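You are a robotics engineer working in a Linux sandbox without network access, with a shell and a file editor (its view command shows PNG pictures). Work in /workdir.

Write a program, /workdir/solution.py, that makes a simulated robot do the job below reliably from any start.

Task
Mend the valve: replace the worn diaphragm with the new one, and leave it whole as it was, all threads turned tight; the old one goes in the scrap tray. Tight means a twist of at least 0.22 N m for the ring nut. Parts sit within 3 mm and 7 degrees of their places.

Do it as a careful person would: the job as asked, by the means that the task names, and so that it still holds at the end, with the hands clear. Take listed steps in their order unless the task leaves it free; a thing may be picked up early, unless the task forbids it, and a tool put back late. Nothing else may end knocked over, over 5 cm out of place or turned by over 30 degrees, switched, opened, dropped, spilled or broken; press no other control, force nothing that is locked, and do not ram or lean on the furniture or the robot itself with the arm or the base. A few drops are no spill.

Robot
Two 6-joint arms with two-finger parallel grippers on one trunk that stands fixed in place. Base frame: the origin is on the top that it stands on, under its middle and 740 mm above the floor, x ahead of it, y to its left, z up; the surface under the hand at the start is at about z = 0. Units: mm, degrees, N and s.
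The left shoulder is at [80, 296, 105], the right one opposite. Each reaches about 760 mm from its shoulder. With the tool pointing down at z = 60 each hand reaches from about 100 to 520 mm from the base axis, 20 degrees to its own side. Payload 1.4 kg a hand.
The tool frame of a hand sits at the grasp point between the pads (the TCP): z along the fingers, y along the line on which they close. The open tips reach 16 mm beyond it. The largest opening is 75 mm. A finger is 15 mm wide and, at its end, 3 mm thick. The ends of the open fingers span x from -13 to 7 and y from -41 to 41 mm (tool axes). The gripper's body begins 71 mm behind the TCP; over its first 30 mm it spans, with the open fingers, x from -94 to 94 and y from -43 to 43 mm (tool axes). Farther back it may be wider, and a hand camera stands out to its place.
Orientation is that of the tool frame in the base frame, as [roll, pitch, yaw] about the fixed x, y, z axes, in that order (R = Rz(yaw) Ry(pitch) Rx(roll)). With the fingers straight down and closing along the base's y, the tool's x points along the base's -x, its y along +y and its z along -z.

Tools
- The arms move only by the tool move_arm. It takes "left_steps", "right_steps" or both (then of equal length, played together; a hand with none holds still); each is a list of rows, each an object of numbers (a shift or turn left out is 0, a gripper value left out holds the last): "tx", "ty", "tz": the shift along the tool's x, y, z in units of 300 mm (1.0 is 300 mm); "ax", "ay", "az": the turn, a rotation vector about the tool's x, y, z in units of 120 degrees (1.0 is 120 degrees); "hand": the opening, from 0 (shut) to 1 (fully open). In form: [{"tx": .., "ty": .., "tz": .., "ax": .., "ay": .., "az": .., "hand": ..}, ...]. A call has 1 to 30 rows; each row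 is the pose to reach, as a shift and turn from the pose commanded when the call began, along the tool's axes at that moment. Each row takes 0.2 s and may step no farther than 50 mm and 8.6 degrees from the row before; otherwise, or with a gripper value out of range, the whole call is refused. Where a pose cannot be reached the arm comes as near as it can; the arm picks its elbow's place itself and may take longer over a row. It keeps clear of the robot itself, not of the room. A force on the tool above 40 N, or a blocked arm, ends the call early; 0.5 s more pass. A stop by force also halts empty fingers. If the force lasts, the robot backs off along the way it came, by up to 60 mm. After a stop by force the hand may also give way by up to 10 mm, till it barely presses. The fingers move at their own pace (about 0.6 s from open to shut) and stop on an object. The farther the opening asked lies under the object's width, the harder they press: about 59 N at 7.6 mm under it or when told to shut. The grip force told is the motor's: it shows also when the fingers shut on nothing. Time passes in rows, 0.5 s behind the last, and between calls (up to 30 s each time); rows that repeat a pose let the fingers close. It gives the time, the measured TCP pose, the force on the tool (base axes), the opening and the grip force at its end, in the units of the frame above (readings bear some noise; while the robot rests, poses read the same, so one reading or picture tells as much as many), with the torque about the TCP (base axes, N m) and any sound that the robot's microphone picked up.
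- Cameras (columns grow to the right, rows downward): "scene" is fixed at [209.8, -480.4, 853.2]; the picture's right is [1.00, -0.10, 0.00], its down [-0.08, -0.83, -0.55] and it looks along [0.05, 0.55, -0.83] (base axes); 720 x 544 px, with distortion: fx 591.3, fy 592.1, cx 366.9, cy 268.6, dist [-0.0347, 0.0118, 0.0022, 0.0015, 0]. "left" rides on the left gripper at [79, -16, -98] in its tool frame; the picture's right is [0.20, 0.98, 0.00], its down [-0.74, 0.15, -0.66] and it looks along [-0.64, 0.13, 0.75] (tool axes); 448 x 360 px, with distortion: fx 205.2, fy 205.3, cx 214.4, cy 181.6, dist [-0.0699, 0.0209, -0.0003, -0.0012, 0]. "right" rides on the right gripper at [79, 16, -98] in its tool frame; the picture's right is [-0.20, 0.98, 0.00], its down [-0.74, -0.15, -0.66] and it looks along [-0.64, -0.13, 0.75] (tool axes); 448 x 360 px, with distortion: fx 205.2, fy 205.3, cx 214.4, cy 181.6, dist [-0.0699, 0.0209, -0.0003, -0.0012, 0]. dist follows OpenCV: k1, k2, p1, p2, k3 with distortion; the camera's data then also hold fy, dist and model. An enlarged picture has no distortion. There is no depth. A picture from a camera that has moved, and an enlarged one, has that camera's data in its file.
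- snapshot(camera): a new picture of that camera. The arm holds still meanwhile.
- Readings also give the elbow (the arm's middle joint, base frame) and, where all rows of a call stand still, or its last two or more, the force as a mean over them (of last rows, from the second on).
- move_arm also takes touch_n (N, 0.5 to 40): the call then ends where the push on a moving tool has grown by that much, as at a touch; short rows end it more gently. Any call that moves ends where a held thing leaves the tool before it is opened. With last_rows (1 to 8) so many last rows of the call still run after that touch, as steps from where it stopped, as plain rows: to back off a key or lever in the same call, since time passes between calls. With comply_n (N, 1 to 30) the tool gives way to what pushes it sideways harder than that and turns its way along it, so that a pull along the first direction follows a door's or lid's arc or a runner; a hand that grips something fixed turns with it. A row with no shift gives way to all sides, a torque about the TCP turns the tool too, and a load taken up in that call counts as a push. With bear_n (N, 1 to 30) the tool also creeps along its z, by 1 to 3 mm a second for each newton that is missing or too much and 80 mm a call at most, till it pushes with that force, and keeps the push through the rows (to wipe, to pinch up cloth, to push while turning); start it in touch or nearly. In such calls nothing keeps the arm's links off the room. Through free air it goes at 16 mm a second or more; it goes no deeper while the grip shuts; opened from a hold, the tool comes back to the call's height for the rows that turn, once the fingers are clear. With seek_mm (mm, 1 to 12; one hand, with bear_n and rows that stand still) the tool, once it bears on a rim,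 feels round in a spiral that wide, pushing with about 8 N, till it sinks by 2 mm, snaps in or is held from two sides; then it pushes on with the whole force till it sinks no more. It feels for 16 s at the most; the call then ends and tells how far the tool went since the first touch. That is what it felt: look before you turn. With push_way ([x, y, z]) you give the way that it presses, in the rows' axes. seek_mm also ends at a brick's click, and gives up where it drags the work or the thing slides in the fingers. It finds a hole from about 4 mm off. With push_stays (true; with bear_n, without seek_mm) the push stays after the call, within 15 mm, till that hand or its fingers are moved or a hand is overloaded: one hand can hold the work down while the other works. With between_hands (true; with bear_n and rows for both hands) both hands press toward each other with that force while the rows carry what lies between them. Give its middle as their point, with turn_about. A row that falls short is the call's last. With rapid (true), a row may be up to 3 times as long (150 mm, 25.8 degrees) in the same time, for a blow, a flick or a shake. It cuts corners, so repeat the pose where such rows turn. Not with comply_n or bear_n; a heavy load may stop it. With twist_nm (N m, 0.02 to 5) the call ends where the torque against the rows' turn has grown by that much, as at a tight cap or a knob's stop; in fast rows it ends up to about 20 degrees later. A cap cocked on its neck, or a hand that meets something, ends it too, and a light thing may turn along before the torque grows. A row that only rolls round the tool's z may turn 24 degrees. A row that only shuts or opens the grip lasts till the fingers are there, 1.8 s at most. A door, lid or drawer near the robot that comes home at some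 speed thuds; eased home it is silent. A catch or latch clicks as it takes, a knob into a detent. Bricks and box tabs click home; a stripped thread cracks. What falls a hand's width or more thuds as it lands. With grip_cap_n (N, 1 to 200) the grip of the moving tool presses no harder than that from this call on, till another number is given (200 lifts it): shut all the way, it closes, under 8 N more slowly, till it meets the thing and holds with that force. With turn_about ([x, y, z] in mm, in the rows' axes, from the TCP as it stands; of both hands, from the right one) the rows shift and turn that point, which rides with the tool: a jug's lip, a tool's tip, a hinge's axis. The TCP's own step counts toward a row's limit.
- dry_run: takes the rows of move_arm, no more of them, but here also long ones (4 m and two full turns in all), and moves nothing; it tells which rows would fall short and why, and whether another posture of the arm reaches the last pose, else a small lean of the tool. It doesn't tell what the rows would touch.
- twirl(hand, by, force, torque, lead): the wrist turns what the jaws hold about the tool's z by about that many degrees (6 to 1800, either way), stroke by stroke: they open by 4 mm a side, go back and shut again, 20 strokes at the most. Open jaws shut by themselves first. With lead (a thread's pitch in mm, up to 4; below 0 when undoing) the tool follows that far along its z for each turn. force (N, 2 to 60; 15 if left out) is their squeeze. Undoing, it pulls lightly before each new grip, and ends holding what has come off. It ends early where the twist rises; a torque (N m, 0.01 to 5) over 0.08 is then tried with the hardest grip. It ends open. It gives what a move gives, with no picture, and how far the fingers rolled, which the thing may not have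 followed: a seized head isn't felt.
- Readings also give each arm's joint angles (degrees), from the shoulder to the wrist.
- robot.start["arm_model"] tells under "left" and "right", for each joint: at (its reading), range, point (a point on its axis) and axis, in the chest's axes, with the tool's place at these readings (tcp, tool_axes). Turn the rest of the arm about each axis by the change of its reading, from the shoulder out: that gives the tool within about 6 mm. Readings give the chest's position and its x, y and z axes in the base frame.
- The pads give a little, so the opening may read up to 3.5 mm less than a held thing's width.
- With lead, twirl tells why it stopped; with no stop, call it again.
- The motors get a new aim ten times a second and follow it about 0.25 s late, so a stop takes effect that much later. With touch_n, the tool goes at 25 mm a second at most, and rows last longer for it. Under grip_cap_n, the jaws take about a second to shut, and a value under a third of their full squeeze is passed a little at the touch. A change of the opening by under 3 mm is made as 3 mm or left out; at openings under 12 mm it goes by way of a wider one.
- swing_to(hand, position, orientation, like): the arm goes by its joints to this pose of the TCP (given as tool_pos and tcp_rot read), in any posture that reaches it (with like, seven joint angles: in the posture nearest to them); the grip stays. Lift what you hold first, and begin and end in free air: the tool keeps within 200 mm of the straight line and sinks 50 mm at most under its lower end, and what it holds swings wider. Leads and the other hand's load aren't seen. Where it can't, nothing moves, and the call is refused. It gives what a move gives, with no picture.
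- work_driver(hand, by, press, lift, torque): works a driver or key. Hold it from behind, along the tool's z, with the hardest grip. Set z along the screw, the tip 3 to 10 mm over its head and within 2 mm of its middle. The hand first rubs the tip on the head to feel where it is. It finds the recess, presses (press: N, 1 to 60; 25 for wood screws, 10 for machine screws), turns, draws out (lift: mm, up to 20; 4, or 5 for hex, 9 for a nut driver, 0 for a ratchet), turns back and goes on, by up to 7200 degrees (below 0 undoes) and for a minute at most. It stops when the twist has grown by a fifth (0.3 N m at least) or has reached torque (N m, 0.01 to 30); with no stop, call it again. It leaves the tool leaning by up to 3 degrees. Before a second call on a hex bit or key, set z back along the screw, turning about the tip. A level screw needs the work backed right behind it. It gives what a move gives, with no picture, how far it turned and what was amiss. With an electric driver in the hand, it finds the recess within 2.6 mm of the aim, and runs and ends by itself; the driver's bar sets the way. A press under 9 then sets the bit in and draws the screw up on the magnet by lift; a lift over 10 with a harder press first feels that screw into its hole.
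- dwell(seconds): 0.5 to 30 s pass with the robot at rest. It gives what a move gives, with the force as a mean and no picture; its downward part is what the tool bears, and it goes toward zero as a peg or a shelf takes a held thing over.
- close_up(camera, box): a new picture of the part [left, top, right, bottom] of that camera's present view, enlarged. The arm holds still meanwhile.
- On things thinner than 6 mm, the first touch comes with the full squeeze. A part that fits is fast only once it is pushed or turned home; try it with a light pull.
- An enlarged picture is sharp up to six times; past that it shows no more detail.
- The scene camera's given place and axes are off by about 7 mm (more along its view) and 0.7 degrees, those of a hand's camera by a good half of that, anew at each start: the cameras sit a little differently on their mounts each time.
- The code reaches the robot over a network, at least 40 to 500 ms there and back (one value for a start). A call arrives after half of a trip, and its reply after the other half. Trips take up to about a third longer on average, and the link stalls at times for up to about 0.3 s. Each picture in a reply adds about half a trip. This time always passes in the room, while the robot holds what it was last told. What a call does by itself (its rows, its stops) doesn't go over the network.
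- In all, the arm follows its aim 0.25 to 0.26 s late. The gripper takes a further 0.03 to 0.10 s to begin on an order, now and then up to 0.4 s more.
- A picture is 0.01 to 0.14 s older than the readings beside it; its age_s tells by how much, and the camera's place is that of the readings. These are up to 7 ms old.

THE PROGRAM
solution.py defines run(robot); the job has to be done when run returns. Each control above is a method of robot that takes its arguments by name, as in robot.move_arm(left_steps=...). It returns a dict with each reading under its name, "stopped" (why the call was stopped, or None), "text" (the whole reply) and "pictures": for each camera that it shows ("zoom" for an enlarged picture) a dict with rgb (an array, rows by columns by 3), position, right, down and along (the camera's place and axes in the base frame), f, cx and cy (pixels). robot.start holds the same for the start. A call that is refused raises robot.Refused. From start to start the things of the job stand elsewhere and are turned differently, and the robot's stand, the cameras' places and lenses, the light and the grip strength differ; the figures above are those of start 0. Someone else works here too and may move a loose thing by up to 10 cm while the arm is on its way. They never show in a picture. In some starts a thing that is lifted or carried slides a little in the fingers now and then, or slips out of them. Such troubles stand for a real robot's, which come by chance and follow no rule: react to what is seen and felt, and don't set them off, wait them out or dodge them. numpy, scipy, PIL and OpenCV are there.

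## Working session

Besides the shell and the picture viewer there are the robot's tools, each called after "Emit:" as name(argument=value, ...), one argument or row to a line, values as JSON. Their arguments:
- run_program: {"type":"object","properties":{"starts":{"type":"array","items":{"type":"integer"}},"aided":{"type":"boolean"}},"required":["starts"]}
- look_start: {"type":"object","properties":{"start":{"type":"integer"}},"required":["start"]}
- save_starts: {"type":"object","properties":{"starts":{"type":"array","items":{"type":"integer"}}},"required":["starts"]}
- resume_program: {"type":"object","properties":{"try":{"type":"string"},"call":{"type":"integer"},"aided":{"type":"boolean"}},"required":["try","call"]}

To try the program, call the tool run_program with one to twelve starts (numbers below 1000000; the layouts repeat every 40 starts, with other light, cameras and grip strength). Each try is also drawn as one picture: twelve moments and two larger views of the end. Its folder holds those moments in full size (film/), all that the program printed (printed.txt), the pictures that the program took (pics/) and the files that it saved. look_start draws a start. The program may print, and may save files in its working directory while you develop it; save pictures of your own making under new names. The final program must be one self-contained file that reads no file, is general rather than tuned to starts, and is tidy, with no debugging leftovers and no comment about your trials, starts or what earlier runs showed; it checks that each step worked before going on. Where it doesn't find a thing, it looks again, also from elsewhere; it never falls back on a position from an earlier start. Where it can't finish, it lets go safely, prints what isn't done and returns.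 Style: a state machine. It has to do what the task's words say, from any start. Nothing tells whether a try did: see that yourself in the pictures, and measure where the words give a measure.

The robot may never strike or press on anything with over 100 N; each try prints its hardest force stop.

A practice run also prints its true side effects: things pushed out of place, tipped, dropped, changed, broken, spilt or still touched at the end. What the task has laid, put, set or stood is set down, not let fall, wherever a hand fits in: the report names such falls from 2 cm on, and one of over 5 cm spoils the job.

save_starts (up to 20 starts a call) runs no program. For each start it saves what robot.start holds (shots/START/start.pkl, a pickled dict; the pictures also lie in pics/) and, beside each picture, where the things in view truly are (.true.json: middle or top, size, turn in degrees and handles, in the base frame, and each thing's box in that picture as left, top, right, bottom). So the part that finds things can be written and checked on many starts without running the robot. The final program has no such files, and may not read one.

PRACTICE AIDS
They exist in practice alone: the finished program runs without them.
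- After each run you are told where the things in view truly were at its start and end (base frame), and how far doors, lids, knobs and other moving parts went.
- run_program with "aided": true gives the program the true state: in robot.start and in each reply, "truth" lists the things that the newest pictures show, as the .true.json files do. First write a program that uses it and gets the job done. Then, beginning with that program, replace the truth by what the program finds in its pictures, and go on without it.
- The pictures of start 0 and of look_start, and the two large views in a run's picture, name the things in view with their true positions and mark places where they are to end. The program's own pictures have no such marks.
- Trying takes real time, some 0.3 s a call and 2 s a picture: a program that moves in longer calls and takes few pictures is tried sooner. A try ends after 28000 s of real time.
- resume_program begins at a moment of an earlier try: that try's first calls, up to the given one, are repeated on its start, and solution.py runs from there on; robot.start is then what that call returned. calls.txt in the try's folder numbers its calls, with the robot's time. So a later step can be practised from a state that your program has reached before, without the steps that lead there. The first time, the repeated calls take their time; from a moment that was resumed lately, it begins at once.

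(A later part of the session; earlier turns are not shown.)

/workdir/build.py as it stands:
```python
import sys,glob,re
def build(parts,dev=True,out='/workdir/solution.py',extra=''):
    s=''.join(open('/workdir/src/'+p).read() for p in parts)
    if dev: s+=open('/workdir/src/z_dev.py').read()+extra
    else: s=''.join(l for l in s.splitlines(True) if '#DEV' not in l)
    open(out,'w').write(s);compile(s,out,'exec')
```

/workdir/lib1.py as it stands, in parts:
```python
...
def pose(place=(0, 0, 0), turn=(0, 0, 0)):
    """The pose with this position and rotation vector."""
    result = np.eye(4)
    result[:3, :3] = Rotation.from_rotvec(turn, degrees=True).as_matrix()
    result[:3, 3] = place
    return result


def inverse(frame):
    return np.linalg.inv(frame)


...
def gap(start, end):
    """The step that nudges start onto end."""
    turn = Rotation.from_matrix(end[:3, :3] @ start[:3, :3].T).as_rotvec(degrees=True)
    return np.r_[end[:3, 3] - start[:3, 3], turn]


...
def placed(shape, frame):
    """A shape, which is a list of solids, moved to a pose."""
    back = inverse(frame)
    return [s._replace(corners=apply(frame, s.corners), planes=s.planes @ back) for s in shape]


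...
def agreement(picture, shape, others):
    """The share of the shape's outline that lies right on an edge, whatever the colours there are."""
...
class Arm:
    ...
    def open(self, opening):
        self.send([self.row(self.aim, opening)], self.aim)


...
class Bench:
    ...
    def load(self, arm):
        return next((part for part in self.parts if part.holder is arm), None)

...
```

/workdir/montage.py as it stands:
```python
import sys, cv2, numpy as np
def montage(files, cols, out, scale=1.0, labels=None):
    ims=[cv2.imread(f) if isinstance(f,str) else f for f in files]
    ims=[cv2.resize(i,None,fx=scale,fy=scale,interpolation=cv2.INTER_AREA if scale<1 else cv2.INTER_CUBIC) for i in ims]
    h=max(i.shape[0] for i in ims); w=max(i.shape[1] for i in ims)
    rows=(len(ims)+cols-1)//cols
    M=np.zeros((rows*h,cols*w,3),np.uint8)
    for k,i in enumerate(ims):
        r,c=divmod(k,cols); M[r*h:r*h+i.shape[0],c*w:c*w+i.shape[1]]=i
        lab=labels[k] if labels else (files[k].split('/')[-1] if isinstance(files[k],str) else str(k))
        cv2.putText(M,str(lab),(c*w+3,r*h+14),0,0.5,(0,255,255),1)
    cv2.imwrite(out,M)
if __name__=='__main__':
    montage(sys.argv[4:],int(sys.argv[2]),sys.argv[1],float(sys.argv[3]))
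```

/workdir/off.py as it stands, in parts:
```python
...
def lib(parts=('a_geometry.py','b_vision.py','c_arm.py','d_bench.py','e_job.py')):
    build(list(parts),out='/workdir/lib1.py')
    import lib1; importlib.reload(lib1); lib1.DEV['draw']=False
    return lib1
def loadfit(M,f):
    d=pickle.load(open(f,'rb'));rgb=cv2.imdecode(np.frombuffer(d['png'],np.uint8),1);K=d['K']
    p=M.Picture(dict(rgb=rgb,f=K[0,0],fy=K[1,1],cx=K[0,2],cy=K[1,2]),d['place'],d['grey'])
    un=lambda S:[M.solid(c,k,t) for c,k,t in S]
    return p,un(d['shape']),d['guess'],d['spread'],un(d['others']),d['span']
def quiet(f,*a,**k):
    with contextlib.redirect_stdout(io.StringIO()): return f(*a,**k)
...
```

```bash
cd /workdir && cat src/e_job.py && cat src/z_dev.py && cat mk.py && cat lg.py
```

```text
# ------------------------------------------------------------------------ handling the parts

class Handling(Bench):
    """Taking parts up and putting them down."""

    def review(self, arm, part, span):
        """Look again at a part that is about to be taken. Returns whether it is where it was."""
        if part.seated:
            self.sight(arm, span / 4)
            return True
        found = self.measure(arm.camera, part.shape, part.frame, (span, span, span / 2, 1.5, 1.5, 0.01),
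                             self.around(part), span)
        if found is not None:
            part.frame = found
        elif not self.spot(arm.camera, part):
            self.search(part)
        return found is not None

    def check_hold(self, part):
        """Make sure that the part is in the fingers, and see how it sits there."""
        arm = part.holder
        if abs(arm.opening - part.width) > 4:
            raise Trouble(f"the {part.name} is not in the fingers")
        shape, guess, others = part.hanging or part.shape, arm.tool @ part.hold, self.around(part)
        picture = arm.camera.close_up(apply(guess, corners_of(shape)), 12)
        frames = [guess]
        for spread, span in (((1, 0.5, 1, 1, 2, 0.01), 0), ((3, 0.5, 3, 1, 4, 0.01), 4), ((8, 1, 8, 2, 12, 0.01), 12)):
            frames.append(locate(picture, shape, guess, spread, others, span)[0])
            scores = [agreement(picture, placed(shape, frame), others) for frame in frames]
            if max(scores) > 0.8:
                break
        dev_note("hold", np.array(scores), gap(np.eye(4), inverse(guess) @ frames[np.argmax(scores)]))  #DEV
        if max(scores) < 0.6:
            raise Trouble(f"the {part.name} is not seen in the fingers")
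        part.hold = inverse(arm.tool) @ frames[np.argmax(scores)]

    def grasps(self, part):
        """Each arm, hold and frame in which the part can be taken; the handiest first."""
        for arm, lean in product(self.arms, (LEAN, 3, 27)):
            hold = part.planned_hold(lean)
            frame = self.fitting(arm, part, hold) if part.seated else self.stance(arm, part, hold, part.frame[:3, 3])
            if frame is not None:
                yield arm, hold, frame

    def pick(self, part, arm, hold, frame):
        """Take the part up. If it is no longer in its place, only find it anew."""
        def grasp(height=0):
            return pose(part.frame[:3, 3] + (0, 0, height), (0, 0, bearing(frame[:3, 0]))) @ inverse(hold)

        self.travel(arm, grasp(part.hover), part.opening)
        if not self.review(arm, part, span=16):
            return
        arm.go(grasp(12), pace=5, touch_n=15)
        if not self.review(arm, part, span=4):
            return
        arm.check(arm.shift(gap(arm.tool, grasp()) * (1, 1, 1, 0, 0, 0), pace=5, touch_n=15))
        arm.settle(grasp(), tolerance=1.3, tries=2, detour=(0, 0, 0))
        arm.grip(25)
        if abs(arm.opening - part.width) > 4:
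            raise Trouble(f"the fingers missed the {part.name}")
        part.holder, part.hold = arm, inverse(arm.tool) @ grasp() @ hold
        part.hold[1, 3] = 0
        if part.seated:
            arm.check(arm.glide(self.in_valve(part.entry + 12), part.hold, touch_n=20))
        else:
            arm.check(arm.shift((0, 0, 32, 0, 0, 0), pace=8))
        part.seated = False
        self.check_hold(part)

    def fetch(self, part, target):
        """Get the part into a hand for which target(arm, hold) gives a frame, and return that frame.

        Where one grasp does not serve at both ends, the part is set down on the way.
        """
        for _ in range(8):
            if part.holder:
                frame = target(part.holder, part.hold)
                if frame is not None:
                    return frame
                self.park(part, [arm for arm in self.arms if target(arm, part.planned_hold(LEAN)) is not None][:1])
                continue
            grasps = list(self.grasps(part))
            if not grasps:
                raise Trouble(f"the {part.name} cannot be reached")
            self.pick(part, *next((grasp for grasp in grasps if target(*grasp[:2]) is not None), grasps[0]))
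        raise Trouble(f"the {part.name} could not be fetched")

    def let_go(self, part):
        arm = part.holder
        part.frame, part.holder = arm.tool @ part.hold, None
        arm.open(part.opening)
        arm.check(arm.shift((0, 0, part.hover, 0, 0, 0), pace=10))

    def set_down(self, part, frame):
        """Lower the part from just above the frame until it is felt to stand, and let go."""
        arm = part.holder
        self.check_hold(part)
        arm.go(raised(frame, 12) @ inverse(part.hold), pace=10)
        for _ in range(2):
            height = gap(frame, arm.tool @ part.hold)[2]
            stopped = arm.shift((0, 0, -22 - height, 0, 0, 0), pace=3, touch_n=6)
            if stopped and abs(arm.opening - part.width) < 4 and gap(frame, arm.tool @ part.hold)[2] < 7:
                break
        else:
            raise Trouble(f"the {part.name} does not come to stand")
        self.let_go(part)
        self.review(arm, part, span=8)

    def park(self, part, takers):
        frame = self.free_spot(part, takers)
        self.travel(part.holder, raised(frame, 30) @ inverse(part.hold))
        self.set_down(part, frame)

    def take_out(self, part):
        """Stand a part of the valve on the mat."""
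        if part.seated or part.holder:
            self.fetch(part, lambda arm, hold: part.frame)
            self.park(part, [self.fitter])

    def scrap(self, part):
        """Stand the part in the tray."""
        tray = self.tray

        def floor():
            return tray.frame[:3, 3] + (0, 0, TRAY_FLOOR)

        for _ in range(4):
            frame = self.fetch(part, lambda arm, hold: self.stance(arm, part, hold, floor(), tray))
            arm = part.holder
            self.travel(arm, raised(frame, tray.top + 18) @ inverse(part.hold))
            found = self.measure(arm.camera, TRAY, tray.frame, (15, 15, 4, 1.5, 1.5, 6), self.around(tray), span=20)
            if found is not None:
                tray.frame = found
                frame[:3, 3] = floor()
                arm.go(raised(frame, tray.top + 10) @ inverse(part.hold), pace=10)
                self.set_down(part, frame)
                if abs(gap(tray.frame, part.frame)[:3]).max() > 32:
                    raise Trouble(f"the {part.name} is not in the tray")
                return
            if not self.spot(arm.camera, tray):
                self.search(tray)
        raise Trouble("the tray is not where it was seen")

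    def fit(self, part):
        """Put the part on its seat in the valve."""
        if part.seated:
            return
        seat = self.fetch(part, lambda arm, hold: self.fitting(arm, part, hold))
        arm, entry = self.fitter, self.in_valve(part.entry + 4)
        self.travel(arm, raised(entry, 8) @ inverse(part.hold))
        for _ in range(5):
            self.sight(arm)
            self.check_hold(part)
            miss = gap(arm.tool @ part.hold, entry)
            if length(miss[:2]) < 1 and abs(miss[2]) < 3 and length(miss[3:5]) < 2.5:
                break
            arm.settle(entry, part.hold)
        arm.glide(raised(seat, -7), part.hold, touch_n=6)
        self.sight(arm)
        self.check_hold(part)
        miss = gap(arm.tool @ part.hold, seat)
        dev_note("seated miss", miss)  #DEV
        if abs(miss[2]) > 2.5 or length(miss[:2]) > 3:
            arm.glide(raised(entry, 8), part.hold)
            raise Trouble(f"the {part.name} does not go home")
        self.let_go(part)
        self.seat(part)
        self.sight(arm)  #DEV
        self.measure(arm.camera, part.shape, part.frame, (2, 2, 2, 2, 2, 0.01), self.around(part), 3)  #DEV


# ---------------------------------------------------------------------------------- the nut

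class Nut:
    """Turning the ring nut, with the fingers reaching down on both sides of the cylinder."""

    STROKE = 110  # The wrist rolls this far to each side.
    PITCH = 1.5
    OPENING = 72

    def __init__(self, bench):
        self.bench, self.arm = bench, bench.fitter

    def over(self, height, roll=0, lean=0):
        return self.bench.in_valve(height) @ tool_pose((0, 0, 0), -roll, lean)

    @contextmanager
    def straddled(self):
        bench, arm = self.bench, self.arm
        above = self.over(bench.cylinder.seat + bench.cylinder.top + 40, lean=LEAN)
        bench.travel(arm, above, FULL_OPENING)
        bench.sight(arm, 3)
        try:
            arm.go(self.over(115), pace=5, touch_n=15)
            bench.sight(arm)
            arm.settle(self.over(115), tolerance=1.5, tries=2, detour=(0, 0, 0))
            arm.check(arm.glide(self.over(NUT_FREE + 18), touch_n=15))
            bench.sight(arm)
            yield
        finally:
            self.release(0)
            arm.go(self.over(115), above, pace=12)

    def release(self, roll):
        if self.arm.opening < self.OPENING - 5:
            self.arm.open(self.OPENING)
        self.arm.roll(roll - self.arm.wrist)

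    def grip(self, roll, height, force):
        """Take a new grip, with the wrist rolled so far, on the nut at about this height."""
        self.release(roll)
        self.arm.settle(self.over(max(height + 18, NUT_TIGHT + 20), roll), tolerance=1.2, tries=2, detour=(0, 0, 0))
        self.arm.grip(force)
        if not 50 < self.arm.opening < 58:
            raise Trouble("the fingers missed the nut")

    def where(self):
        """The nut's pose, seen with the fingers open beside it."""
        bench = self.bench
        self.release(0)
        bench.sight(self.arm)
        others = bench.around(bench.cylinder) + placed(CYLINDER, bench.cylinder.frame)
        guess = bench.in_valve((NUT_TIGHT + NUT_FREE) / 2)
        found = bench.measure(self.arm.camera, NUT, guess, (1, 1, 4, 2, 2, 0.01), others, span=6)
        if found is None:
            raise Trouble("the nut is not seen")
        dev_note("nut", found[:3, 3], tilt(found))  #DEV
        return found

    def is_free(self):
        """Whether the gripped nut follows a light pull."""
        arm, before = self.arm, self.arm.tool[2, 3]
        arm.shift((0, 0, 14, 0, 0, 0), pace=5)
        rise = arm.tool[2, 3] - before
        arm.shift((0, 0, -14, 0, 0, 0), pace=5)
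        dev_note("rise", rise)  #DEV
        return rise > 3.5

    def undo(self):
        arm = self.arm
        with self.straddled():
            height = self.where()[2, 3]
            for stroke in range(12):
                self.grip(self.STROKE, height, 40 if stroke == 0 else 25)
                for half in range(2):
                    arm.check(arm.roll(-self.STROKE))
                    height = min(height + self.PITCH * self.STROKE / 360, NUT_FREE)
                    if height > NUT_FREE - 0.8 and self.is_free():
                        return
                    arm.shift((0, 0, self.PITCH * self.STROKE / 360, 0, 0, 0))
        raise Trouble("the nut does not come off")

    def run_down(self, height):
        """Screw the nut on until it resists. Returns the twist that reads while it runs freely."""
        arm, running = self.arm, [0.1]
        for stroke in range(12):
            self.grip(-self.STROKE, height, 25)
            if stroke == 0:
                arm.shift((0, 0, -4, 0, 0, 0))
            if arm.roll(2 * self.STROKE, pace=12, twist_nm=0.2):
                return np.median(running)
            running.append(arm.twist)
            height -= self.PITCH * 2 * self.STROKE / 360
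        raise Trouble("the nut does not take the thread")

    def pull_up(self, twist):
        """Creep on until the twist reads so much. Returns whether it came to that."""
        self.grip(-20, NUT_TIGHT, 32)
        for _ in range(14):
            self.arm.roll(2)
            if self.arm.twist > twist:
                return True
        return False

    def tighten(self):
        """Returns whether the nut is tight and right down; if it is not, it has jammed."""
        with self.straddled():
            for _ in range(4):
                running = self.run_down(self.where()[2, 3])
                if self.pull_up(running + TWIST_MARGIN + TIGHT_TWIST):
                    found = self.where()
                    return found[2, 3] < NUT_TIGHT + 2 and tilt(found) < 4
        raise Trouble("the nut does not get tight")


# ---------------------------------------------------------------------------------- the job

class State(Enum):
    """The steps of the job in their order, each named by what it leaves done."""
    SURVEY = "things found"
    UNDO_NUT = "ring nut undone"
    LIFT_CYLINDER = "air cylinder taken off"
    LIFT_PISTON = "piston and spring taken out"
    SCRAP_DIAPHRAGM = "worn diaphragm in the scrap tray"
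    FIT_DIAPHRAGM = "new diaphragm fitted"
    FIT_PISTON = "piston and spring fitted"
    FIT_CYLINDER = "air cylinder fitted"
    TIGHTEN_NUT = "ring nut tight"
    WITHDRAW = "hands clear"
    DONE = None

    def onward(self):
        """This state and those that follow it."""
        states = list(State)
        return states[states.index(self):]


class Job:
    """The state machine. A step that meets trouble is tried again from what is then seen."""

    TRIES = 5

    def __init__(self, robot):
        self.robot, self.bench = robot, Handling(robot)
        self.state, self.failures = State.SURVEY, Counter()

    def run(self):
        bench = self.bench
        steps = {
            State.SURVEY: self.survey,
            State.UNDO_NUT: lambda: Nut(bench).undo(),
            State.LIFT_CYLINDER: lambda: bench.take_out(bench.cylinder),
            State.LIFT_PISTON: lambda: bench.take_out(bench.piston),
            State.SCRAP_DIAPHRAGM: lambda: bench.scrap(bench.worn),
            State.FIT_DIAPHRAGM: lambda: bench.fit(bench.new),
            State.FIT_PISTON: lambda: bench.fit(bench.piston),
            State.FIT_CYLINDER: lambda: bench.fit(bench.cylinder),
            State.TIGHTEN_NUT: self.tighten,
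            State.WITHDRAW: lambda: bench.go_home(*bench.arms),
        }
        while self.state is not State.DONE:
            dev_state(self)  #DEV
            try:
                steps[self.state]()
                print("Done:", self.state.value)
                self.state = self.state.onward()[1]
            except (Trouble, self.robot.Refused) as trouble:
                print("Trouble:", trouble)
                self.failures[self.state] += 1
                dev_trouble(self)  #DEV
                self.recover()
                if self.failures[self.state] >= self.TRIES:
                    self.give_up()
                    return

    def survey(self):
        bench = self.bench
        bench.go_home(*bench.arms)
        for arm in bench.arms:
            if not arm.calibrate():
                bench.travel(arm, arm.lookout(0))
                if not arm.calibrate():
                    raise Trouble(f"the {arm.side} camera does not show its fingers")
        bench.find_valve()
        bench.survey()

    def tighten(self):
        nut = Nut(self.bench)
        if not nut.tighten():
            nut.undo()
            raise Trouble("the nut jammed before it was down")

    def recover(self):
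        """Note what has left the fingers, and open those that hold nothing."""
        bench = self.bench
        for arm in bench.arms:
            part = bench.load(arm)
            if part and abs(arm.opening - part.width) > 4:
                part.frame, part.holder, part.seated = upright(arm.tool @ part.hold), None, False

    def give_up(self):
        print("Not done:", "; ".join(state.value for state in self.state.onward()[:-1]))


def run(robot):
    robot = DevRobot(robot)  #DEV
    if DEV.get("resume"): return dev_resume(robot).run()  #DEV
    Job(robot).run()


# ------------------------------------------------------------------------------ development
import json, pickle, base64, time, sys
np.set_printoptions(suppress=True, precision=2, linewidth=220)
DEV = dict(fit=0, call=0, truth={}, draw=True, tag="")


def dev_keep(picture, shape, guess, spread, others, span):
    if DEV["draw"]:
        pack = lambda S: [(s.corners.astype(np.float32), s.colour, s.traced) for s in S]
        pickle.dump(dict(png=cv2.imencode(".png", picture.raw)[1].tobytes(), K=picture.matrix, place=picture.place, grey=picture.grey, shape=pack(shape), guess=guess, spread=spread, others=pack(others), span=span, who=sys._getframe(2).f_code.co_name), open("fit%03d.pkl" % (DEV["fit"] + 1), "wb"))


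def dev_fit(picture, line, offsets, clarity, misses, step, H):
    DEV["fit"] += 1
    good = (clarity > 0.25) & (abs(misses) < 1.5)
    who = sys._getframe(2).f_code.co_name
    print("     fit", DEV["fit"], who, DEV["tag"], "n", len(good), "inl %.2f" % good.mean(), "x", step, "sd", np.sqrt(np.diag(np.linalg.inv(H))))
    if DEV["draw"]:
        im = picture.raw[:, :, ::-1].copy()
        for u, g, c in zip(line.pixels, good, clarity):
            cv2.circle(im, tuple(np.round(u).astype(int)), 1, (0, 255, 0) if g else (255, 0, 255) if c > 0.25 else (0, 160, 255), -1)
        cv2.imwrite("fit%03d_%s.jpg" % (DEV["fit"], who), im, [1, 88])


STANDARD = ("time:", "chest") + tuple(s + k for s in ("left", "right") for k in ("_tool_pos", "_tcp_rot", "_ft_force", "_torque", "_gripper_width", "_finger_force", "_joint angles", "_elbow", " joints allow"))


def dev_move(arm, rows, options, lag):
    r, h = arm.reading, arm.side
    f = sys._getframe(2)
    names = []
    while f and len(names) < 3 and f.f_code.co_name != "run":
        if f.f_code.co_name not in ("steer", "send"):
            names.append(f.f_code.co_name)
        f = f.f_back
    extra = [l for l in r["text"].split("\n") if l and not l.startswith(STANDARD) and "mean force" not in l and l != r["stopped"]]
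    print("#%d [%.0f] %s %s n%d %s: at %s lag %s F %s M %s w %s g %s" % (DEV["call"], r["time"], h[0], "<".join(names), len(rows), options or "", arm.tool[:3, 3].round(1), lag.round(1), r[h + "_ft_force"], r[h + "_torque"], r[h + "_gripper_width"], r[h + "_finger_force"]), ("STOP " + r["stopped"]) if r["stopped"] else "", extra or "")


def dev_note(*a):
    print("     note", *a)


def dev_spot(camera, thing, place, frame, score):
    print("     spot", camera.name, thing.name, place.round(), "->", None if frame is None else (frame[:3, 3].round(1), round(tilt(frame), 1), round(bearing(frame[:3, 0]))), "score %.2f" % score)


class DevPickler(pickle.Pickler):
    def persistent_id(self, o):
        if isinstance(o, DevRobot): return "robot"
        if isinstance(o, type) and o.__module__ == __name__: return "class " + o.__name__
        if isinstance(o, State): return "state " + o.name
        if isinstance(o, np.ndarray) and o.dtype == np.uint8 and o.ndim == 3: return "picture %d %d" % o.shape[:2]


def dev_save(job):
    DevPickler(open("state%04d.pkl" % DEV["call"], "wb")).dump(job)


def dev_state(job):
    print("=== STATE", job.state.name, "call", DEV["call"], "real %.0f" % (time.time() - DEV.setdefault("t0", time.time())), "error", [(a.side, a.error.round(1)) for a in job.bench.arms])
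    dev_save(job)
    if job.state.name == DEV.get("stop"):
        job.state = State.WITHDRAW
    if job.state.name == "UNDO_NUT" or DEV.get("stop"):
        dev_map(job.bench)
        print("   things", [(t.name, t.frame[:3, 3].round(), round(bearing(t.frame[:3, 0]))) for t in (job.bench.body, job.bench.tray, job.bench.new) if t.frame is not None])


def dev_map(b):
    im = cv2.resize(np.dstack([b.bare * 255] * 3).astype(np.uint8), None, fx=4, fy=4, interpolation=cv2.INTER_NEAREST)
    for s in b.solids():
        cv2.polylines(im, [cv2.convexHull(((s.corners[:, :2] + (5, 655)) * 0.4).astype(np.int32))], True, (0, 0, 255))
    cv2.imwrite("map.jpg", im[::-1])


def dev_trouble(job):
    job.bench.scene.snapshot()


def dev_resume(robot):
    import io
    class U(pickle.Unpickler):
        def persistent_load(self, k):
            kind, *rest = k.split()
            return robot if kind == "robot" else globals()[rest[0]] if kind == "class" else State[rest[0]] if kind == "state" else np.zeros((int(rest[0]), int(rest[1]), 3), np.uint8)
    job = U(io.BytesIO(base64.b64decode(DEV["resume"]))).load()
    for a in job.bench.arms:
        a.reading = robot.start
    DEV["call"] = DEV["from"]
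    return job


class DevRobot:
    def __init__(self, robot):
        self.robot, self.Refused = robot, robot.Refused
        self.start = dict(robot.start)

    def __getattr__(self, name):
        if name.startswith("__"):

        def call(**kw):
            r = getattr(self.robot, name)(**kw)
            DEV["call"] += 1
            for t in r.get("truth") or []:
                if "centre" in t:
                    now = (t["centre"], t["tilt"])
                    if DEV["truth"].get(t["name"]) != now:
                        print("        TRUTH", t["name"], now, t["yaw"])
                    DEV["truth"][t["name"]] = now
            return r
        return call
"""mk.py [final] [stop=STATE] [resume=run/stateNNNN.pkl] [nodraw] [extra=file]"""
import sys,base64,re
from build import build
P=['a_geometry.py','b_vision.py','c_arm.py','d_bench.py','e_job.py']
extra=''
for a in sys.argv[1:]:
    k,_,v=a.partition('=')
    if k=='stop': extra+='\nDEV["stop"]=%r\n'%v
    if k=='nodraw': extra+='\nDEV["draw"]=False\n'
    if k=='extra': extra+=open(v).read()
    if k=='resume': extra+='\nDEV["resume"]=%r\nDEV["from"]=%d\n'%(base64.b64encode(open(v,'rb').read()).decode(),int(re.search(r'state(\d+)',v)[1]))
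build(P,dev='final' not in sys.argv,extra=extra)
"""lg.py run [from_call to_call] [-f: with fits] [-t: with truth] [-w width]"""
import sys,re,glob
a=[x for x in sys.argv[1:] if not x.startswith('-')];fl=[x for x in sys.argv[1:] if x.startswith('-')]
d=sorted(glob.glob('/workdir/runs/*'+a[0]))[-1]
lo,hi=(int(a[1]),int(a[2])) if len(a)>2 else (0,10**9)
call=0
for l in open(d+'/printed.txt'):
    l=l.rstrip()
    m=re.match(r'#(\d+)',l) or re.match(r'=== STATE \w+ call (\d+)',l)
    if m: call=int(m[1])
    if not lo<=call<=hi: continue
    s=l.strip()
    if s.startswith('fit') and '-f' not in fl: continue
    if s.startswith('TRUTH') and '-t' not in fl: continue
    if '-s' in fl and (s.startswith('#') or s.startswith('spot')): continue
    l=re.sub(r' sd \[.*','',l) if '-d' not in fl else l
    l=re.sub(r"\{'(\w+)': ([\d.]+)\}",r'\1=\2',l).replace('array','')
    l=re.sub(r'STOP stopped in row (\d+) \(\w+ hand\): (.{0,38}).*',r'STOP r\1 \2',l)
    if '-l' not in fl: l=re.sub(r' lag \[[^\]]*\]','',l)
    if '-m' not in fl: l=re.sub(r' F \[[^,]*,[^,]*, ([^\]]*)\] M \[[^,]*,[^,]*, ([^\]]*)\]',r' Fz \1 Mz \2',l)
    print(re.sub(r' +',' ',l).replace('[ ','[')[:200])
```

```bash
cd /workdir && python3 lg.py 021_start8 0 60 -f | cut -c1-180 | head -90
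```

```text
=== STATE SURVEY call 0 real -0 error [('left', ([0., 0., 0., 0., 0., 0.])), ('right', ([0., 0., 0., 0., 0., 0.]))]
#1 [4] l go<cross<go_home n14 : at [168.6 455.2 186. ] Fz -4.3 Mz 0.02 w 75.0 g 0.0
#2 [7] r go<cross<go_home n12 : at [171.3 -457.2 187.7] Fz -2.1 Mz -0.03 w 75.0 g 0.0
 fit 1 calibrate n 128 inl 0.90 x [-3.13 -0.31 5.77 -0.05 0.01 0.09]
 fit 2 calibrate n 134 inl 0.42 x [-1.42 3.7 0.34 0.03 -0.01 -0.04]
#5 [10] r go<cross<travel n9 : at [247.2 -301.7 188.9] Fz -1.8 Mz -0.02 w 75.0 g 0.1
 fit 3 calibrate n 131 inl 0.51 x [-2.32 7.48 1.54 -0.01 0. 0.02]
 fit 4 spot n 424 inl 0.85 x [6.97 2.66 3.61 0.21 -0.05 -0.38]
 fit 5 spot n 415 inl 0.43 x [7.46 -1.19 3.65 0.22 -0.31 -17.33]
 fit 6 spot n 427 inl 0.46 x [5.76 -4.66 3.71 0.03 -0.31 0.08]
 fit 7 spot n 421 inl 0.42 x [2.63 -6.86 3.77 -0.13 -0.34 -0.52]
 fit 8 spot n 429 inl 0.42 x [-1.21 -7.58 3.47 -0.13 -0.17 -0.84]
 fit 9 spot n 428 inl 0.44 x [-4.63 -5.63 3.77 -0.24 0.01 17.34]
 spot scene valve [303. -6. -0.] -> (([310.4, -2.9, 3.6]), 0.2, 0) score 0.85
#9 [16] r go<cross<go_home n9 : at [170.7 -457.8 193.2] Fz -0.7 Mz -0.07 w 75.0 g 0.0
#10 [21] l go<cross<travel n22 : at [179.2 155.2 190.2] Fz -1.9 Mz -0.03 w 75.0 g 0.1
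 fit 10 spot n 240 inl 0.96 x [23.18 -24.19 -13.77 0.88 4.02 2.96]
 fit 11 spot n 240 inl 0.96 x [7.98 -32.53 -13.76 1.91 3.68 -27. ]
 fit 12 spot n 234 inl 0.46 x [-9.29 -32.72 -13.88 3.26 1.2 3.81]
 fit 13 spot n 241 inl 0.50 x [-24.27 -23.52 -13.85 3.61 -0.78 3.66]
 fit 14 spot n 235 inl 0.49 x [-32.92 -8.24 -14.09 2.88 -2.75 2.73]
 fit 15 spot n 238 inl 0.42 x [-32.99 9.39 -13.86 1.2 -2.95 10.41]
 spot left valve [287. 46. -0.] -> (([306.6, 22.1, -13.6]), 4.1, 3) score 0.96
#13 [28] l go<cross<go_home n22 : at [167.3 454.1 188.9] Fz -3.5 Mz -0.03 w 75.0 g 0.1
#14 [33] r go<cross<travel n22 : at [180.4 -153.2 190.6] Fz -1.6 Mz 0.03 w 75.0 g 0.0
 fit 16 spot n 183 inl 0.00 x [0. 0. 0. 0. 0. 0.]
 fit 17 spot n 202 inl 0.00 x [0. 0. 0. 0. 0. 0.]
 fit 18 spot n 211 inl 0.00 x [0. 0. 0. 0. 0. 0.]
 fit 19 spot n 213 inl 0.00 x [0. 0. 0. 0. 0. 0.]
 fit 20 spot n 196 inl 0.00 x [0. 0. 0. 0. 0. 0.]
 fit 21 spot n 195 inl 0.00 x [0. 0. 0. 0. 0. 0.]
 spot right valve [196. 561. -0.] -> (([195.8, 560.8, -0. ]), 0.0, 0) score 0.00
 fit 22 spot n 273 inl 0.93 x [-4.04 -2.09 11.36 4. -0.73 -0.39]
 fit 23 spot n 269 inl 0.43 x [-4.89 -0.04 10.52 2.13 -0.49 -3.69]
 fit 24 spot n 264 inl 0.48 x [-4.06 2.53 10.83 1.59 -2.47 1.82]
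 fit 25 spot n 272 inl 0.48 x [-2.01 3.94 10.91 -0.23 -3.31 -0.49]
 fit 26 spot n 266 inl 0.45 x [0.15 4.57 10.69 -1.24 -2.46 -1.16]
 fit 27 spot n 264 inl 0.45 x [2.42 3.91 10.72 -2.41 -1.47 2.36]
 spot right valve [317. 19. -0.] -> (([313.6, 20.8, 11.5]), 4.1, 0) score 0.93
#18 [38] r go<cross<travel n3 : at [157.2 -136.8 191.3] Fz 2.2 Mz -0.06 w 75.0 g 0.0
 fit 28 spot n 204 inl 1.00 x [9.1 10.4 1.25 0.32 0.67 8.7 ]
 fit 29 spot n 204 inl 1.00 x [13.08 4.46 1.24 0.49 0.57 -21.29]
 fit 30 spot n 201 inl 0.12 x [24.4 19.77 -0.74 0.02 0.19 -3.52]
 fit 31 spot n 207 inl 0.65 x [18.64 -0.02 -4.78 0.87 -0.12 8.57]
 fit 32 spot n 209 inl 0.13 x [4.65 -11.85 1.41 -0.11 0.14 -8.19]
 fit 33 spot n 214 inl 0.11 x [10.49 -8.17 0.18 -0.11 0.09 0.32]
 spot right scrap tray [237. -172. 0.] -> (([245.5, -161.4, 1.2]), 0.7, 9) score 1.00
 fit 34 spot n 80 inl 0.41 x [8.28 3.8 0.76 0.01 0.03 -0. ]
 spot right new diaphragm [279. 44. -0.] -> (([287.3, 47.6, 0.8]), 0.0, 0) score 0.41
 spot right new diaphragm [432. -4. -0.] -> (([431.8, -4. , -0. ]), 0.0, 0) score 0.00
 spot right new diaphragm [330. -37. -0.] -> (([330.3, -36.6, -0. ]), 0.0, 0) score 0.00
#24 [43] r go<cross<travel n9 : at [250.2 -283.4 189.9] Fz 3.2 Mz 0.04 w 75.0 g 0.0
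 spot right new diaphragm [477. -405. -0.] -> (([477.3, -405.4, -0. ]), 0.0, 0) score 0.00
 fit 35 spot n 143 inl 0.22 x [4.91 11.56 1.48 -0. -0.29 -0. ]
 spot right new diaphragm [333. -57. -0.] -> (([338. , -45.1, 1.5]), 0.3, 0) score 0.22
 spot right new diaphragm [605. -424. -0.] -> (([605. , -423.5, -0. ]), 0.0, 0) score 0.00
#29 [48] r go<cross<travel n9 : at [186.4 -448.5 191.8] Fz 3.7 Mz -0.01 w 75.0 g 0.0
#31 [54] l go<cross<travel n24 : at [153.8 138.5 189.1] Fz -2.4 Mz -0.08 w 75.0 g 0.0
 fit 36 spot n 145 inl 1.00 x [4.77 -4.84 -0.43 0.32 0.46 0. ]
 spot left new diaphragm [195. 94. 0.] -> (([199.9, 88.8, -0.4]), 0.6, 0) score 1.00
#34 [58] l go<cross<travel n9 : at [249.3 284.3 188.5] Fz -1.4 Mz 0.1 w 75.0 g 0.0
#36 [61] l go<cross<travel n9 : at [180.6 443.6 188.8] Fz -3.3 Mz 0.08 w 75.0 g 0.1
Done: things found
=== STATE UNDO_NUT call 37 real 73 error [('right', ([0. , 0. , 1.9, -2. , 3.6, -0. ])), ('left', ([-0. , -0. , 2.3, 2.6, -3.2, 0. ]))]
 things [('valve body', ([311., 8., 0.]), 0), ('scrap tray', ([245., -161., 1.]), 9), ('new diaphragm', ([200., 89., -0.]), 0)]
#38 [67] r go<cross<travel n24 : at [299.7 -30.8 184.9] Fz -5.0 Mz -0.02 w 75.0 g 0.0
#39 [68] r go<cross<travel n2 : at [309.8 9.5 186.8] Fz -4.3 Mz 0.01 w 75.0 g 0.0
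 fit 37 measure n 266 inl 0.74 x [-2.22 2.49 3.52 -0.13 0.14 -0.24]
#41 [72] r go<straddled<__enter__ n14 touch_n=15: at [310.2 8.2 117.1] Fz -4.1 Mz 0.01 w 75.0 g 0.0
 fit 38 measure n 282 inl 0.80 x [-2.2 -1.53 -4.34 -0.16 0.15 -0.37]
#43 [74] r settle<straddled<__enter__ n1 : at [312. 9.5 116.6] Fz 1.3 Mz 0.02 w 75.0 g 0.0
#44 [75] r settle<straddled<__enter__ n1 : at [310.4 7.5 111.1] Fz 1.4 Mz 0.01 w 75.0 g 0.0
#45 [77] r shift<glide<straddled n4 touch_n=15: at [309.7 7.5 95. ] Fz 1.8 Mz 0.02 w 75.0 g 0.1
#46 [78] r shift<glide<straddled n3 touch_n=15: at [310.7 8.9 90.4] Fz 1.4 Mz 0.02 w 75.0 g 0.0
 fit 39 measure n 273 inl 0.87 x [-0.26 0.76 -0.03 0.16 0.04 -0.12]
#48 [80] r roll<release<where n1 : at [310.9 8.2 90.5] Fz 0.7 Mz 0.01 w 75.0 g 0.0
 fit 40 measure n 273 inl 0.82 x [0.09 -0.14 -0.06 0.08 0.09 0.02]
 fit 41 measure n 146 inl 0.94 x [-0.9 0.97 -2.06 -0.48 -0.73 0. ]
 note nut [310.01 7.82 63.94] 0.8683669040631689
#51 [83] r roll<release<grip n6 : at [311.4 10.6 90.7] Fz 2.7 Mz 0.04 w 75.0 g 0.0
#52 [84] r settle<grip<undo n1 : at [312.8 11.7 90.3] Fz 4.4 Mz 0.0 w 75.0 g 0.0
#53 [85] r settle<grip<undo n1 : at [313.7 13.2 90.7] Fz 7.0 Mz 0.04 w 75.0 g 0.1
#54 [87] r grip<grip<undo n1 grip_cap_n=40: at [308.1 9.7 89.9] Fz 6.8 Mz 0.14 w 53.0 g 33.7
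#55 [89] r roll<undo<<lambda> n6 : at [303.5 2.7 86.7] Fz 0.9 Mz -0.1 w 53.0 g 34.2
#56 [90] r shift<undo<<lambda> n1 : at [303.6 2.8 86.7] Fz 2.4 Mz -0.08 w 53.0 g 34.4
#57 [92] r roll<undo<<lambda> n6 : at [311.3 5. 88.8] Fz 8.4 Mz -0.17 w 53.0 g 34.9
#58 [93] r shift<undo<<lambda> n1 : at [311.5 4.7 88.6] Fz 5.7 Mz -0.06 w 53.0 g 33.8
#59 [94] r open<release<grip n1 : at [311.8 2.6 88.6] Fz 6.5 Mz 0.02 w 72.0 g 0.1
#60 [98] r roll<release<grip n11 : at [310.7 6.8 89.8] Fz 4.6 Mz 0.07 w 72.0 g 0.4
```

```bash
cd /workdir && ls runs | tail -30; ls runs/021_start8 | head -30; cat off.py
```

```text
005_start38
005_start8
006_start30
007_start30
008_start30
009_start30
010_start30
011_start30
012_start30
013_start30
014_start30
015_start30
016_start30
017_start30
018_start0
018_start12
018_start19
018_start39
018_start6
018_start7
019_start0
019_start39
020_start0
020_start30
020_start39
020_start6
021_start39
021_start4
021_start6
021_start8
calls.txt
film
film.png
fit001.pkl
fit001_calibrate.jpg
fit002.pkl
fit002_calibrate.jpg
fit003.pkl
fit003_calibrate.jpg
fit004.pkl
fit004_spot.jpg
fit005.pkl
fit005_spot.jpg
fit006.pkl
fit006_spot.jpg
fit007.pkl
fit007_spot.jpg
fit008.pkl
fit008_spot.jpg
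fit009.pkl
fit009_spot.jpg
fit010.pkl
fit010_spot.jpg
fit011.pkl
fit011_spot.jpg
fit012.pkl
fit012_spot.jpg
fit013.pkl
fit013_spot.jpg
fit014.pkl
"""offline helpers"""
import pickle,glob,importlib,sys,io,contextlib,numpy as np,cv2
from build import build
from montage import montage
def lib(parts=('a_geometry.py','b_vision.py','c_arm.py','d_bench.py','e_job.py')):
    build(list(parts),out='/workdir/lib1.py')
    import lib1; importlib.reload(lib1); lib1.DEV['draw']=False
    return lib1
def loadfit(M,f):
    d=pickle.load(open(f,'rb'));rgb=cv2.imdecode(np.frombuffer(d['png'],np.uint8),1);K=d['K']
    p=M.Picture(dict(rgb=rgb,f=K[0,0],fy=K[1,1],cx=K[0,2],cy=K[1,2]),d['place'],d['grey'])
    un=lambda S:[M.solid(c,k,t) for c,k,t in S]
    return p,un(d['shape']),d['guess'],d['spread'],un(d['others']),d['span']
def quiet(f,*a,**k):
    with contextlib.redirect_stdout(io.StringIO()): return f(*a,**k)
def overlay(M,p,shape,T,others=(),reach=3):
    line=M.outline(p,M.placed(shape,T),others);im=p.raw[:,:,::-1].copy()
    if len(line.pixels):
        off,cl=M.edge_offsets(p,line,reach)
        for u,o,c in zip(line.pixels,off,cl): cv2.circle(im,tuple(np.round(u).astype(int)),1,(0,255,0) if c>.25 and abs(o)<1.5 else (255,0,255) if c>.25 else (0,160,255),-1)
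    return im
def fitdims(M,views,D,sig,rounds=(4,3,3,3)):
    """views: list of (picture, frame, builder(D)->shape, others, pose spread). Refines D and the frames."""
    names=list(D);x=np.array([D[n] for n in names],float);x0=x.copy();frames=[v[1] for v in views];nd=len(x)
    for reach in rounds:
        n=nd+6*len(views);H=np.diag(np.r_[1/np.square(sig),np.concatenate([1/np.square(v[4]) for v in views])]);Js=[];offs=[];cls=[]
        for k,(p,_,b,ot,sp) in enumerate(views):
            T=frames[k];sh=b(dict(zip(names,x)));line=M.outline(p,M.placed(sh,T),ot);off,cl=M.edge_offsets(p,line,reach)
            J=np.zeros((len(off),n));own=M.apply(M.inverse(T),line.points)
            for i in range(6): J[:,nd+6*k+i]=((p.project(M.apply(T@M.nudge(np.eye(4),np.eye(6)[i]*1e-3),own))-line.pixels)*line.normals).sum(1)/1e-3
            # support function derivative
            sup=lambda S:[(p.project(M.apply(T,s.corners))@line.normals.T).max(0) if s.traced else np.full(len(off),1e9) for s in S]
            s0=np.array(sup(sh));owner=abs(s0-(line.pixels*line.normals).sum(1)).argmin(0);r=np.arange(len(off))
            for i in range(nd): J[:,i]=(np.array(sup(b(dict(zip(names,x+np.eye(nd)[i]*.02)))))[owner,r]-s0[owner,r])/.02
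            Js.append(J);offs.append(off);cls.append(cl)
        J=np.vstack(Js);off=np.concatenate(offs);cl=np.concatenate(cls);dx=np.zeros(n);pr=np.r_[x-x0,np.zeros(n-nd)]
        for it in range(12):
            r=off-J@dx;c=max(.8,reach*.7**it);w=(cl>.25)*cl/(1+(r/c)**2)**2/max(1,c)**2
            A=H+(J.T*w)@J;dx=np.linalg.solve(A,(J.T*w)@off-H@pr)
        x+=dx[:nd];frames=[T@M.nudge(np.eye(4),dx[nd+6*k:nd+6*k+6]) for k,T in enumerate(frames)]
        print('inl %.2f med %.2f'%(((cl>.25)&(abs(r)<1.5)).mean(),np.median(abs(r[cl>.25]))))
    sd=np.sqrt(np.diag(np.linalg.inv(A)))
    print('; '.join('%s %.2f±%.2f'%t for t in zip(names,x,sd)))
    return dict(zip(names,x)),frames
def loadpic(M,f,place=None):
    import json
    c=json.load(open(f[:-4]+'.json'));c['rgb']=cv2.imread(f)[:,:,::-1].copy()
    return M.Picture(c,M.camera_pose(c) if place is None else place,M.white_balance(c))
```

```bash
cd /workdir && python3 montage.py view/m.png 3 1 runs/021_start8/fit001_calibrate.jpg runs/021_start8/fit002_calibrate.jpg runs/021_start8/fit003_calibrate.jpg && python3 - <<'E'
import cv2
print(cv2.imread('/workdir/view/m.png').shape)
E
```

```text
(358, 1344, 3)
```

View /workdir/view/m.png

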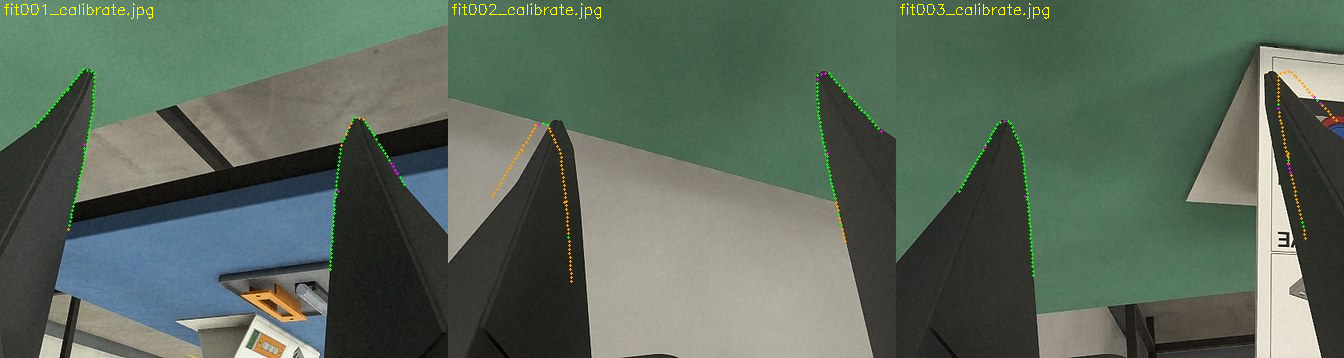

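```bash
cd /workdir && cat > t10.py <<'E'
from off import *
import time
M=lib()
def cal(p,shape,guess):
    fr=[]
    for d in (0,-6,6):
        g=M.pose(d*p.place[:3,2])@guess
        fr.append(quiet(M.locate,p,shape,g,(4,4,4,.3,.3,.3),(),7)[0])
    sc=[M.agreement(p,M.placed(shape,f),()) for f in fr]
    return fr,sc
for f in sorted(glob.glob('runs/02[01]*/fit00[1-4].pkl')):
    if pickle.load(open(f,'rb'))['who']!='calibrate': continue
    p,shape,guess,spread,others,span=loadfit(M,f)
    fr,sc=cal(p,shape,guess)
    print(f[5:],np.round(sc,2),*[M.gap(np.eye(4),M.inverse(guess)@x)[:3].round(1) for x in fr])
E
OMP_NUM_THREADS=1 python3 t10.py
```

```text
020_start0/fit001.pkl [0.98 0.97 0.98] [2.4 0.5 4.1] [2.5 0.5 4. ] [2.4 0.5 4.2]
020_start0/fit002.pkl [1.   0.99 0.99] [ 1.8  2.  -1.8] [ 1.9  2.  -1.8] [ 1.8  2.  -1.7]
020_start30/fit001.pkl [0.98 0.96 0.98] [-1.4  0.5  0.7] [-1.3  0.5  0.6] [-1.4  0.5  0.8]
020_start30/fit002.pkl [0.98 0.98 0.98] [0.5 0.2 1.7] [0.5 0.2 1.6] [0.5 0.2 1.8]
020_start39/fit001.pkl [0.99 0.97 0.99] [-2.9  0.4 -3.5] [-2.9  0.4 -3.6] [-3.   0.4 -3.4]
020_start39/fit002.pkl [0.97 0.96 0.97] [ 0.3 -4.8  2. ] [ 0.3 -4.8  1.9] [ 0.2 -4.8  2.1]
020_start6/fit001.pkl [0.5  0.5  0.95] [-1.6 -1.6  0.8] [ 1.5 -3.8 -4.8] [-3.3 -0.4  3.8]
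020_start6/fit002.pkl [0.98 0.98 0.98] [-3.4 -0.4  3.6] [-3.3 -0.4  3.5] [-3.4 -0.4  3.7]
020_start6/fit003.pkl [0.99 0.99 0.99] [ 2.  -2.3 -1.7] [ 2.  -2.3 -1.7] [ 1.9 -2.3 -1.6]
021_start39/fit001.pkl [0.98 0.96 0.98] [-2.9  0.4 -3.5] [-2.9  0.4 -3.6] [-3.   0.4 -3.4]
021_start39/fit002.pkl [0.97 0.96 0.97] [ 0.3 -4.8  2. ] [ 0.3 -4.8  1.9] [ 0.2 -4.8  2.1]
021_start4/fit001.pkl [0.97 0.97 0.59] [ 5.   4.7 -2.7] [ 5.1  4.7 -2.8] [0.  3.4 6.3]
021_start4/fit002.pkl [0.97 0.97 0.59] [ 1.2 -1.4 -3.7] [ 1.2 -1.4 -3.8] [-3.3 -0.   4.3]
021_start6/fit001.pkl [0.5  0.51 0.96] [-1.6 -1.6  0.8] [ 1.4 -3.8 -4.7] [-3.3 -0.4  3.8]
021_start6/fit002.pkl [0.98 0.98 0.98] [-3.4 -0.4  3.6] [-3.3 -0.4  3.5] [-3.4 -0.4  3.7]
021_start6/fit003.pkl [0.99 0.99 0.99] [ 2.  -2.3 -1.7] [ 2.  -2.3 -1.7] [ 1.9 -2.3 -1.6]
021_start8/fit001.pkl [0.94 0.53 0.94] [-3.1 -0.3  5.8] [ 2.2  1.2 -3.8] [-3.2 -0.3  5.9]
021_start8/fit002.pkl [0.56 0.53 0.98] [-1.4  3.7  0.3] [ 1.6  2.7 -5.2] [-5.8  5.1  7.9]
021_start8/fit003.pkl [0.59 0.53 0.92] [-2.3  7.5  1.5] [ 0.2  9.1 -3.2] [-5.8  5.2  7.5]
```

```bash
cd /workdir && python3 lg.py 021_start4 -s -t | cut -c1-160 | tail -42; python3 lg.py 021_start39 -s | cut -c1-160 | tail -32
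```

```text
Done: air cylinder taken off
=== STATE LIFT_PISTON call 128 real 283 error [('left', ([-0.2, -1. , -2.7, 1.7, 2.9, 0.1])), ('right', ([0. , 0. , -4.1, -2.6, 3.7, 0. ]))]
 TRUTH valve piston ([309.0, 200.0, 91.0], 0) -89.0
 TRUTH return spring ([309.0, 200.0, 112.0], 0) -89.0
 TRUTH valve piston ([307.0, 201.0, 95.0], 0) -89.0
 TRUTH return spring ([308.0, 201.0, 116.0], 0) -89.0
 TRUTH worn diaphragm ([308.0, 200.0, 77.0], 6) -90.0
 TRUTH valve piston ([307.0, 201.0, 115.0], 1) -89.0
 TRUTH return spring ([308.0, 201.0, 136.0], 1) -89.0
 TRUTH worn diaphragm ([309.0, 200.0, 75.0], 0) -90.0
 note hold [0.05 0.89] [-0.62 0.04 -0.25 -0.24 0.24 -0. ]
 TRUTH valve piston ([199.0, 84.0, 55.0], 0) -125.0
 TRUTH return spring ([199.0, 84.0, 76.0], 0) -126.0
 TRUTH valve piston ([198.0, 84.0, 48.0], 0) -126.0
 TRUTH return spring ([198.0, 84.0, 69.0], 0) -126.0
 note hold [0.92 0.91] [0. 0. 0. 0. 0. -0.]
 TRUTH valve piston ([198.0, 84.0, 29.0], 0) -126.0
 TRUTH return spring ([198.0, 84.0, 50.0], 0) -126.0
 TRUTH valve piston ([199.0, 84.0, 15.0], 0) -126.0
 TRUTH return spring ([199.0, 84.0, 36.0], 0) -126.0
Done: piston and spring taken out
=== STATE SCRAP_DIAPHRAGM call 145 real 315 error [('left', ([-0.1, -0.6, -2.8, 1.6, 2.9, 0.2])), ('right', ([0. , 0. , -4.1, -2.6, 3.7, 0. ]))]
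 TRUTH worn diaphragm ([307.0, 201.0, 86.0], 1) -90.0
 note hold [0.41 0.94] [1.01 0.17 -0.31 -0.24 0.86 -0. ]
 TRUTH worn diaphragm ([307.0, 201.0, 97.0], 1) -90.0
 TRUTH worn diaphragm ([373.0, -128.0, 77.0], 2) -122.0
 TRUTH worn diaphragm ([373.0, -129.0, 77.0], 2) -122.0
 TRUTH worn diaphragm ([370.0, -129.0, 62.0], 1) -122.0
 note hold [0.98 0.98] [0. 0. 0. 0. -0. 0.]
 TRUTH worn diaphragm ([371.0, -131.0, 37.0], 2) -122.0
 TRUTH worn diaphragm ([373.0, -135.0, 18.0], 3) -122.0
 TRUTH worn diaphragm ([373.0, -135.0, 17.0], 0) -122.0
Trouble: the worn diaphragm is not found
=== STATE SCRAP_DIAPHRAGM call 182 real 372 error [('left', ([0.5, -1.6, -5.4, 1.5, 3.4, 0.3])), ('right', ([0. , 0. , -4.1, -2.6, 3.7, 0. ]))]
Trouble: the worn diaphragm is not found
=== STATE SCRAP_DIAPHRAGM call 203 real 408 error [('left', ([0.5, -1.6, -5.4, 1.5, 3.4, 0.3])), ('right', ([0. , 0. , -4.1, -2.6, 3.7, 0. ]))]
Trouble: the worn diaphragm is not found
=== STATE SCRAP_DIAPHRAGM call 225 real 445 error [('left', ([0.5, -1.6, -5.4, 1.5, 3.4, 0.3])), ('right', ([0. , 0. , -4.1, -2.6, 3.7, 0. ]))]
Trouble: the worn diaphragm is not found
=== STATE SCRAP_DIAPHRAGM call 246 real 481 error [('left', ([0.5, -1.6, -5.4, 1.5, 3.4, 0.3])), ('right', ([0. , 0. , -4.1, -2.6, 3.7, 0. ]))]
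Trouble: the worn diaphragm is not found
Not done: worn diaphragm in the scrap tray; new diaphragm fitted; piston and spring fitted; air cylinder fitted; ring nut tight; hands clear
 note hold [0.75 0.72 0.72 0.72] [-0. 0. 0. -0. 0. 0.]
 note hold [0.82 0.82] [-0. 0. 0. -0. 0. 0.]
 note hold [0.36 0.5 0.8 0.79] [-0.02 0.47 4.91 0.37 0.04 -0. ]
 note seated miss [-0.44 0.18 -5.64 0.03 -0.36 -0.07]
Trouble: the air cylinder does not go home
=== STATE FIT_CYLINDER call 238 real 530 error [('left', ([1.2, 0.5, 0.3, 0.1, 0.8, -0.2])), ('right', ([0. , 0. , -5.3, -0.8, 3.4, -0. ]))]
 note hold [0.45 0.46 0.68 0.84] [1.16 0.02 -5.22 0.18 -2.18 0. ]
 note hold [0.82 0.82] [-0.1 0.01 0.01 0.05 0.14 0. ]
 note hold [0.44 0.47 0.78 0.8 ] [0.22 0.2 5.28 0.16 -0.64 -0. ]
 note seated miss [-0.21 0.07 -6.14 0.28 0.37 -0.28]
Trouble: the air cylinder does not go home
=== STATE FIT_CYLINDER call 257 real 577 error [('left', ([1.1, 0.5, 0.4, 0.1, 0.7, -0.1])), ('right', ([0. , 0. , -5.3, -0.8, 3.4, -0. ]))]
 note hold [0.38 0.39 0.78 0.84] [0.49 -0.1 -5.49 0.05 -1.11 0. ]
 note hold [0.85 0.84] [0. -0. 0. -0. 0. -0.]
 note hold [0.4 0.51 0.79 0.79] [-0.92 0.03 5.23 0.18 0.57 -0. ]
 note seated miss [-0.19 0.11 -6.13 0.04 0.38 -0.28]
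Trouble: the air cylinder does not go home
=== STATE FIT_CYLINDER call 275 real 623 error [('left', ([1.4, -0.2, 0.5, 0.2, 0.8, -0.3])), ('right', ([0. , 0. , -5.3, -0.8, 3.4, -0. ]))]
 note hold [0.38 0.55 0.63 0.87] [1.64 -0.15 -5.57 -0.38 -1.46 0. ]
 note hold [0.9 0.9] [0. -0. 0. -0. -0. -0.]
 note hold [0.87 0.88] [-0. -0.04 -0.07 -0.04 -0.01 0. ]
 note hold [0.87 0.87] [-0. -0. 0. 0. 0. 0.]
 note hold [0.42 0.47 0.81] [-0.37 0.29 4.77 0.24 1. -0. ]
 note seated miss [-0.47 0.19 -5.81 0.91 0.75 -0.26]
Trouble: the air cylinder does not go home
=== STATE FIT_CYLINDER call 306 real 699 error [('left', ([1. , 0.7, 0.4, 0.2, 0.7, -0.1])), ('right', ([0. , 0. , -5.3, -0.8, 3.4, -0. ]))]
 note hold [0.38 0.43 0.82] [0.52 -0.19 -4.77 -0.05 -1.36 0. ]
 note hold [0.83 0.87] [0.01 -0.02 -0.16 -0.03 0.05 -0. ]
 note hold [0.88 0.89] [0.01 -0.01 -0.1 -0. 0.06 -0. ]
 note seated miss [0.35 0.42 -53.81 0.89 0.48 -0.24]
Trouble: the air cylinder does not go home
Not done: air cylinder fitted; ring nut tight; hands clear
```

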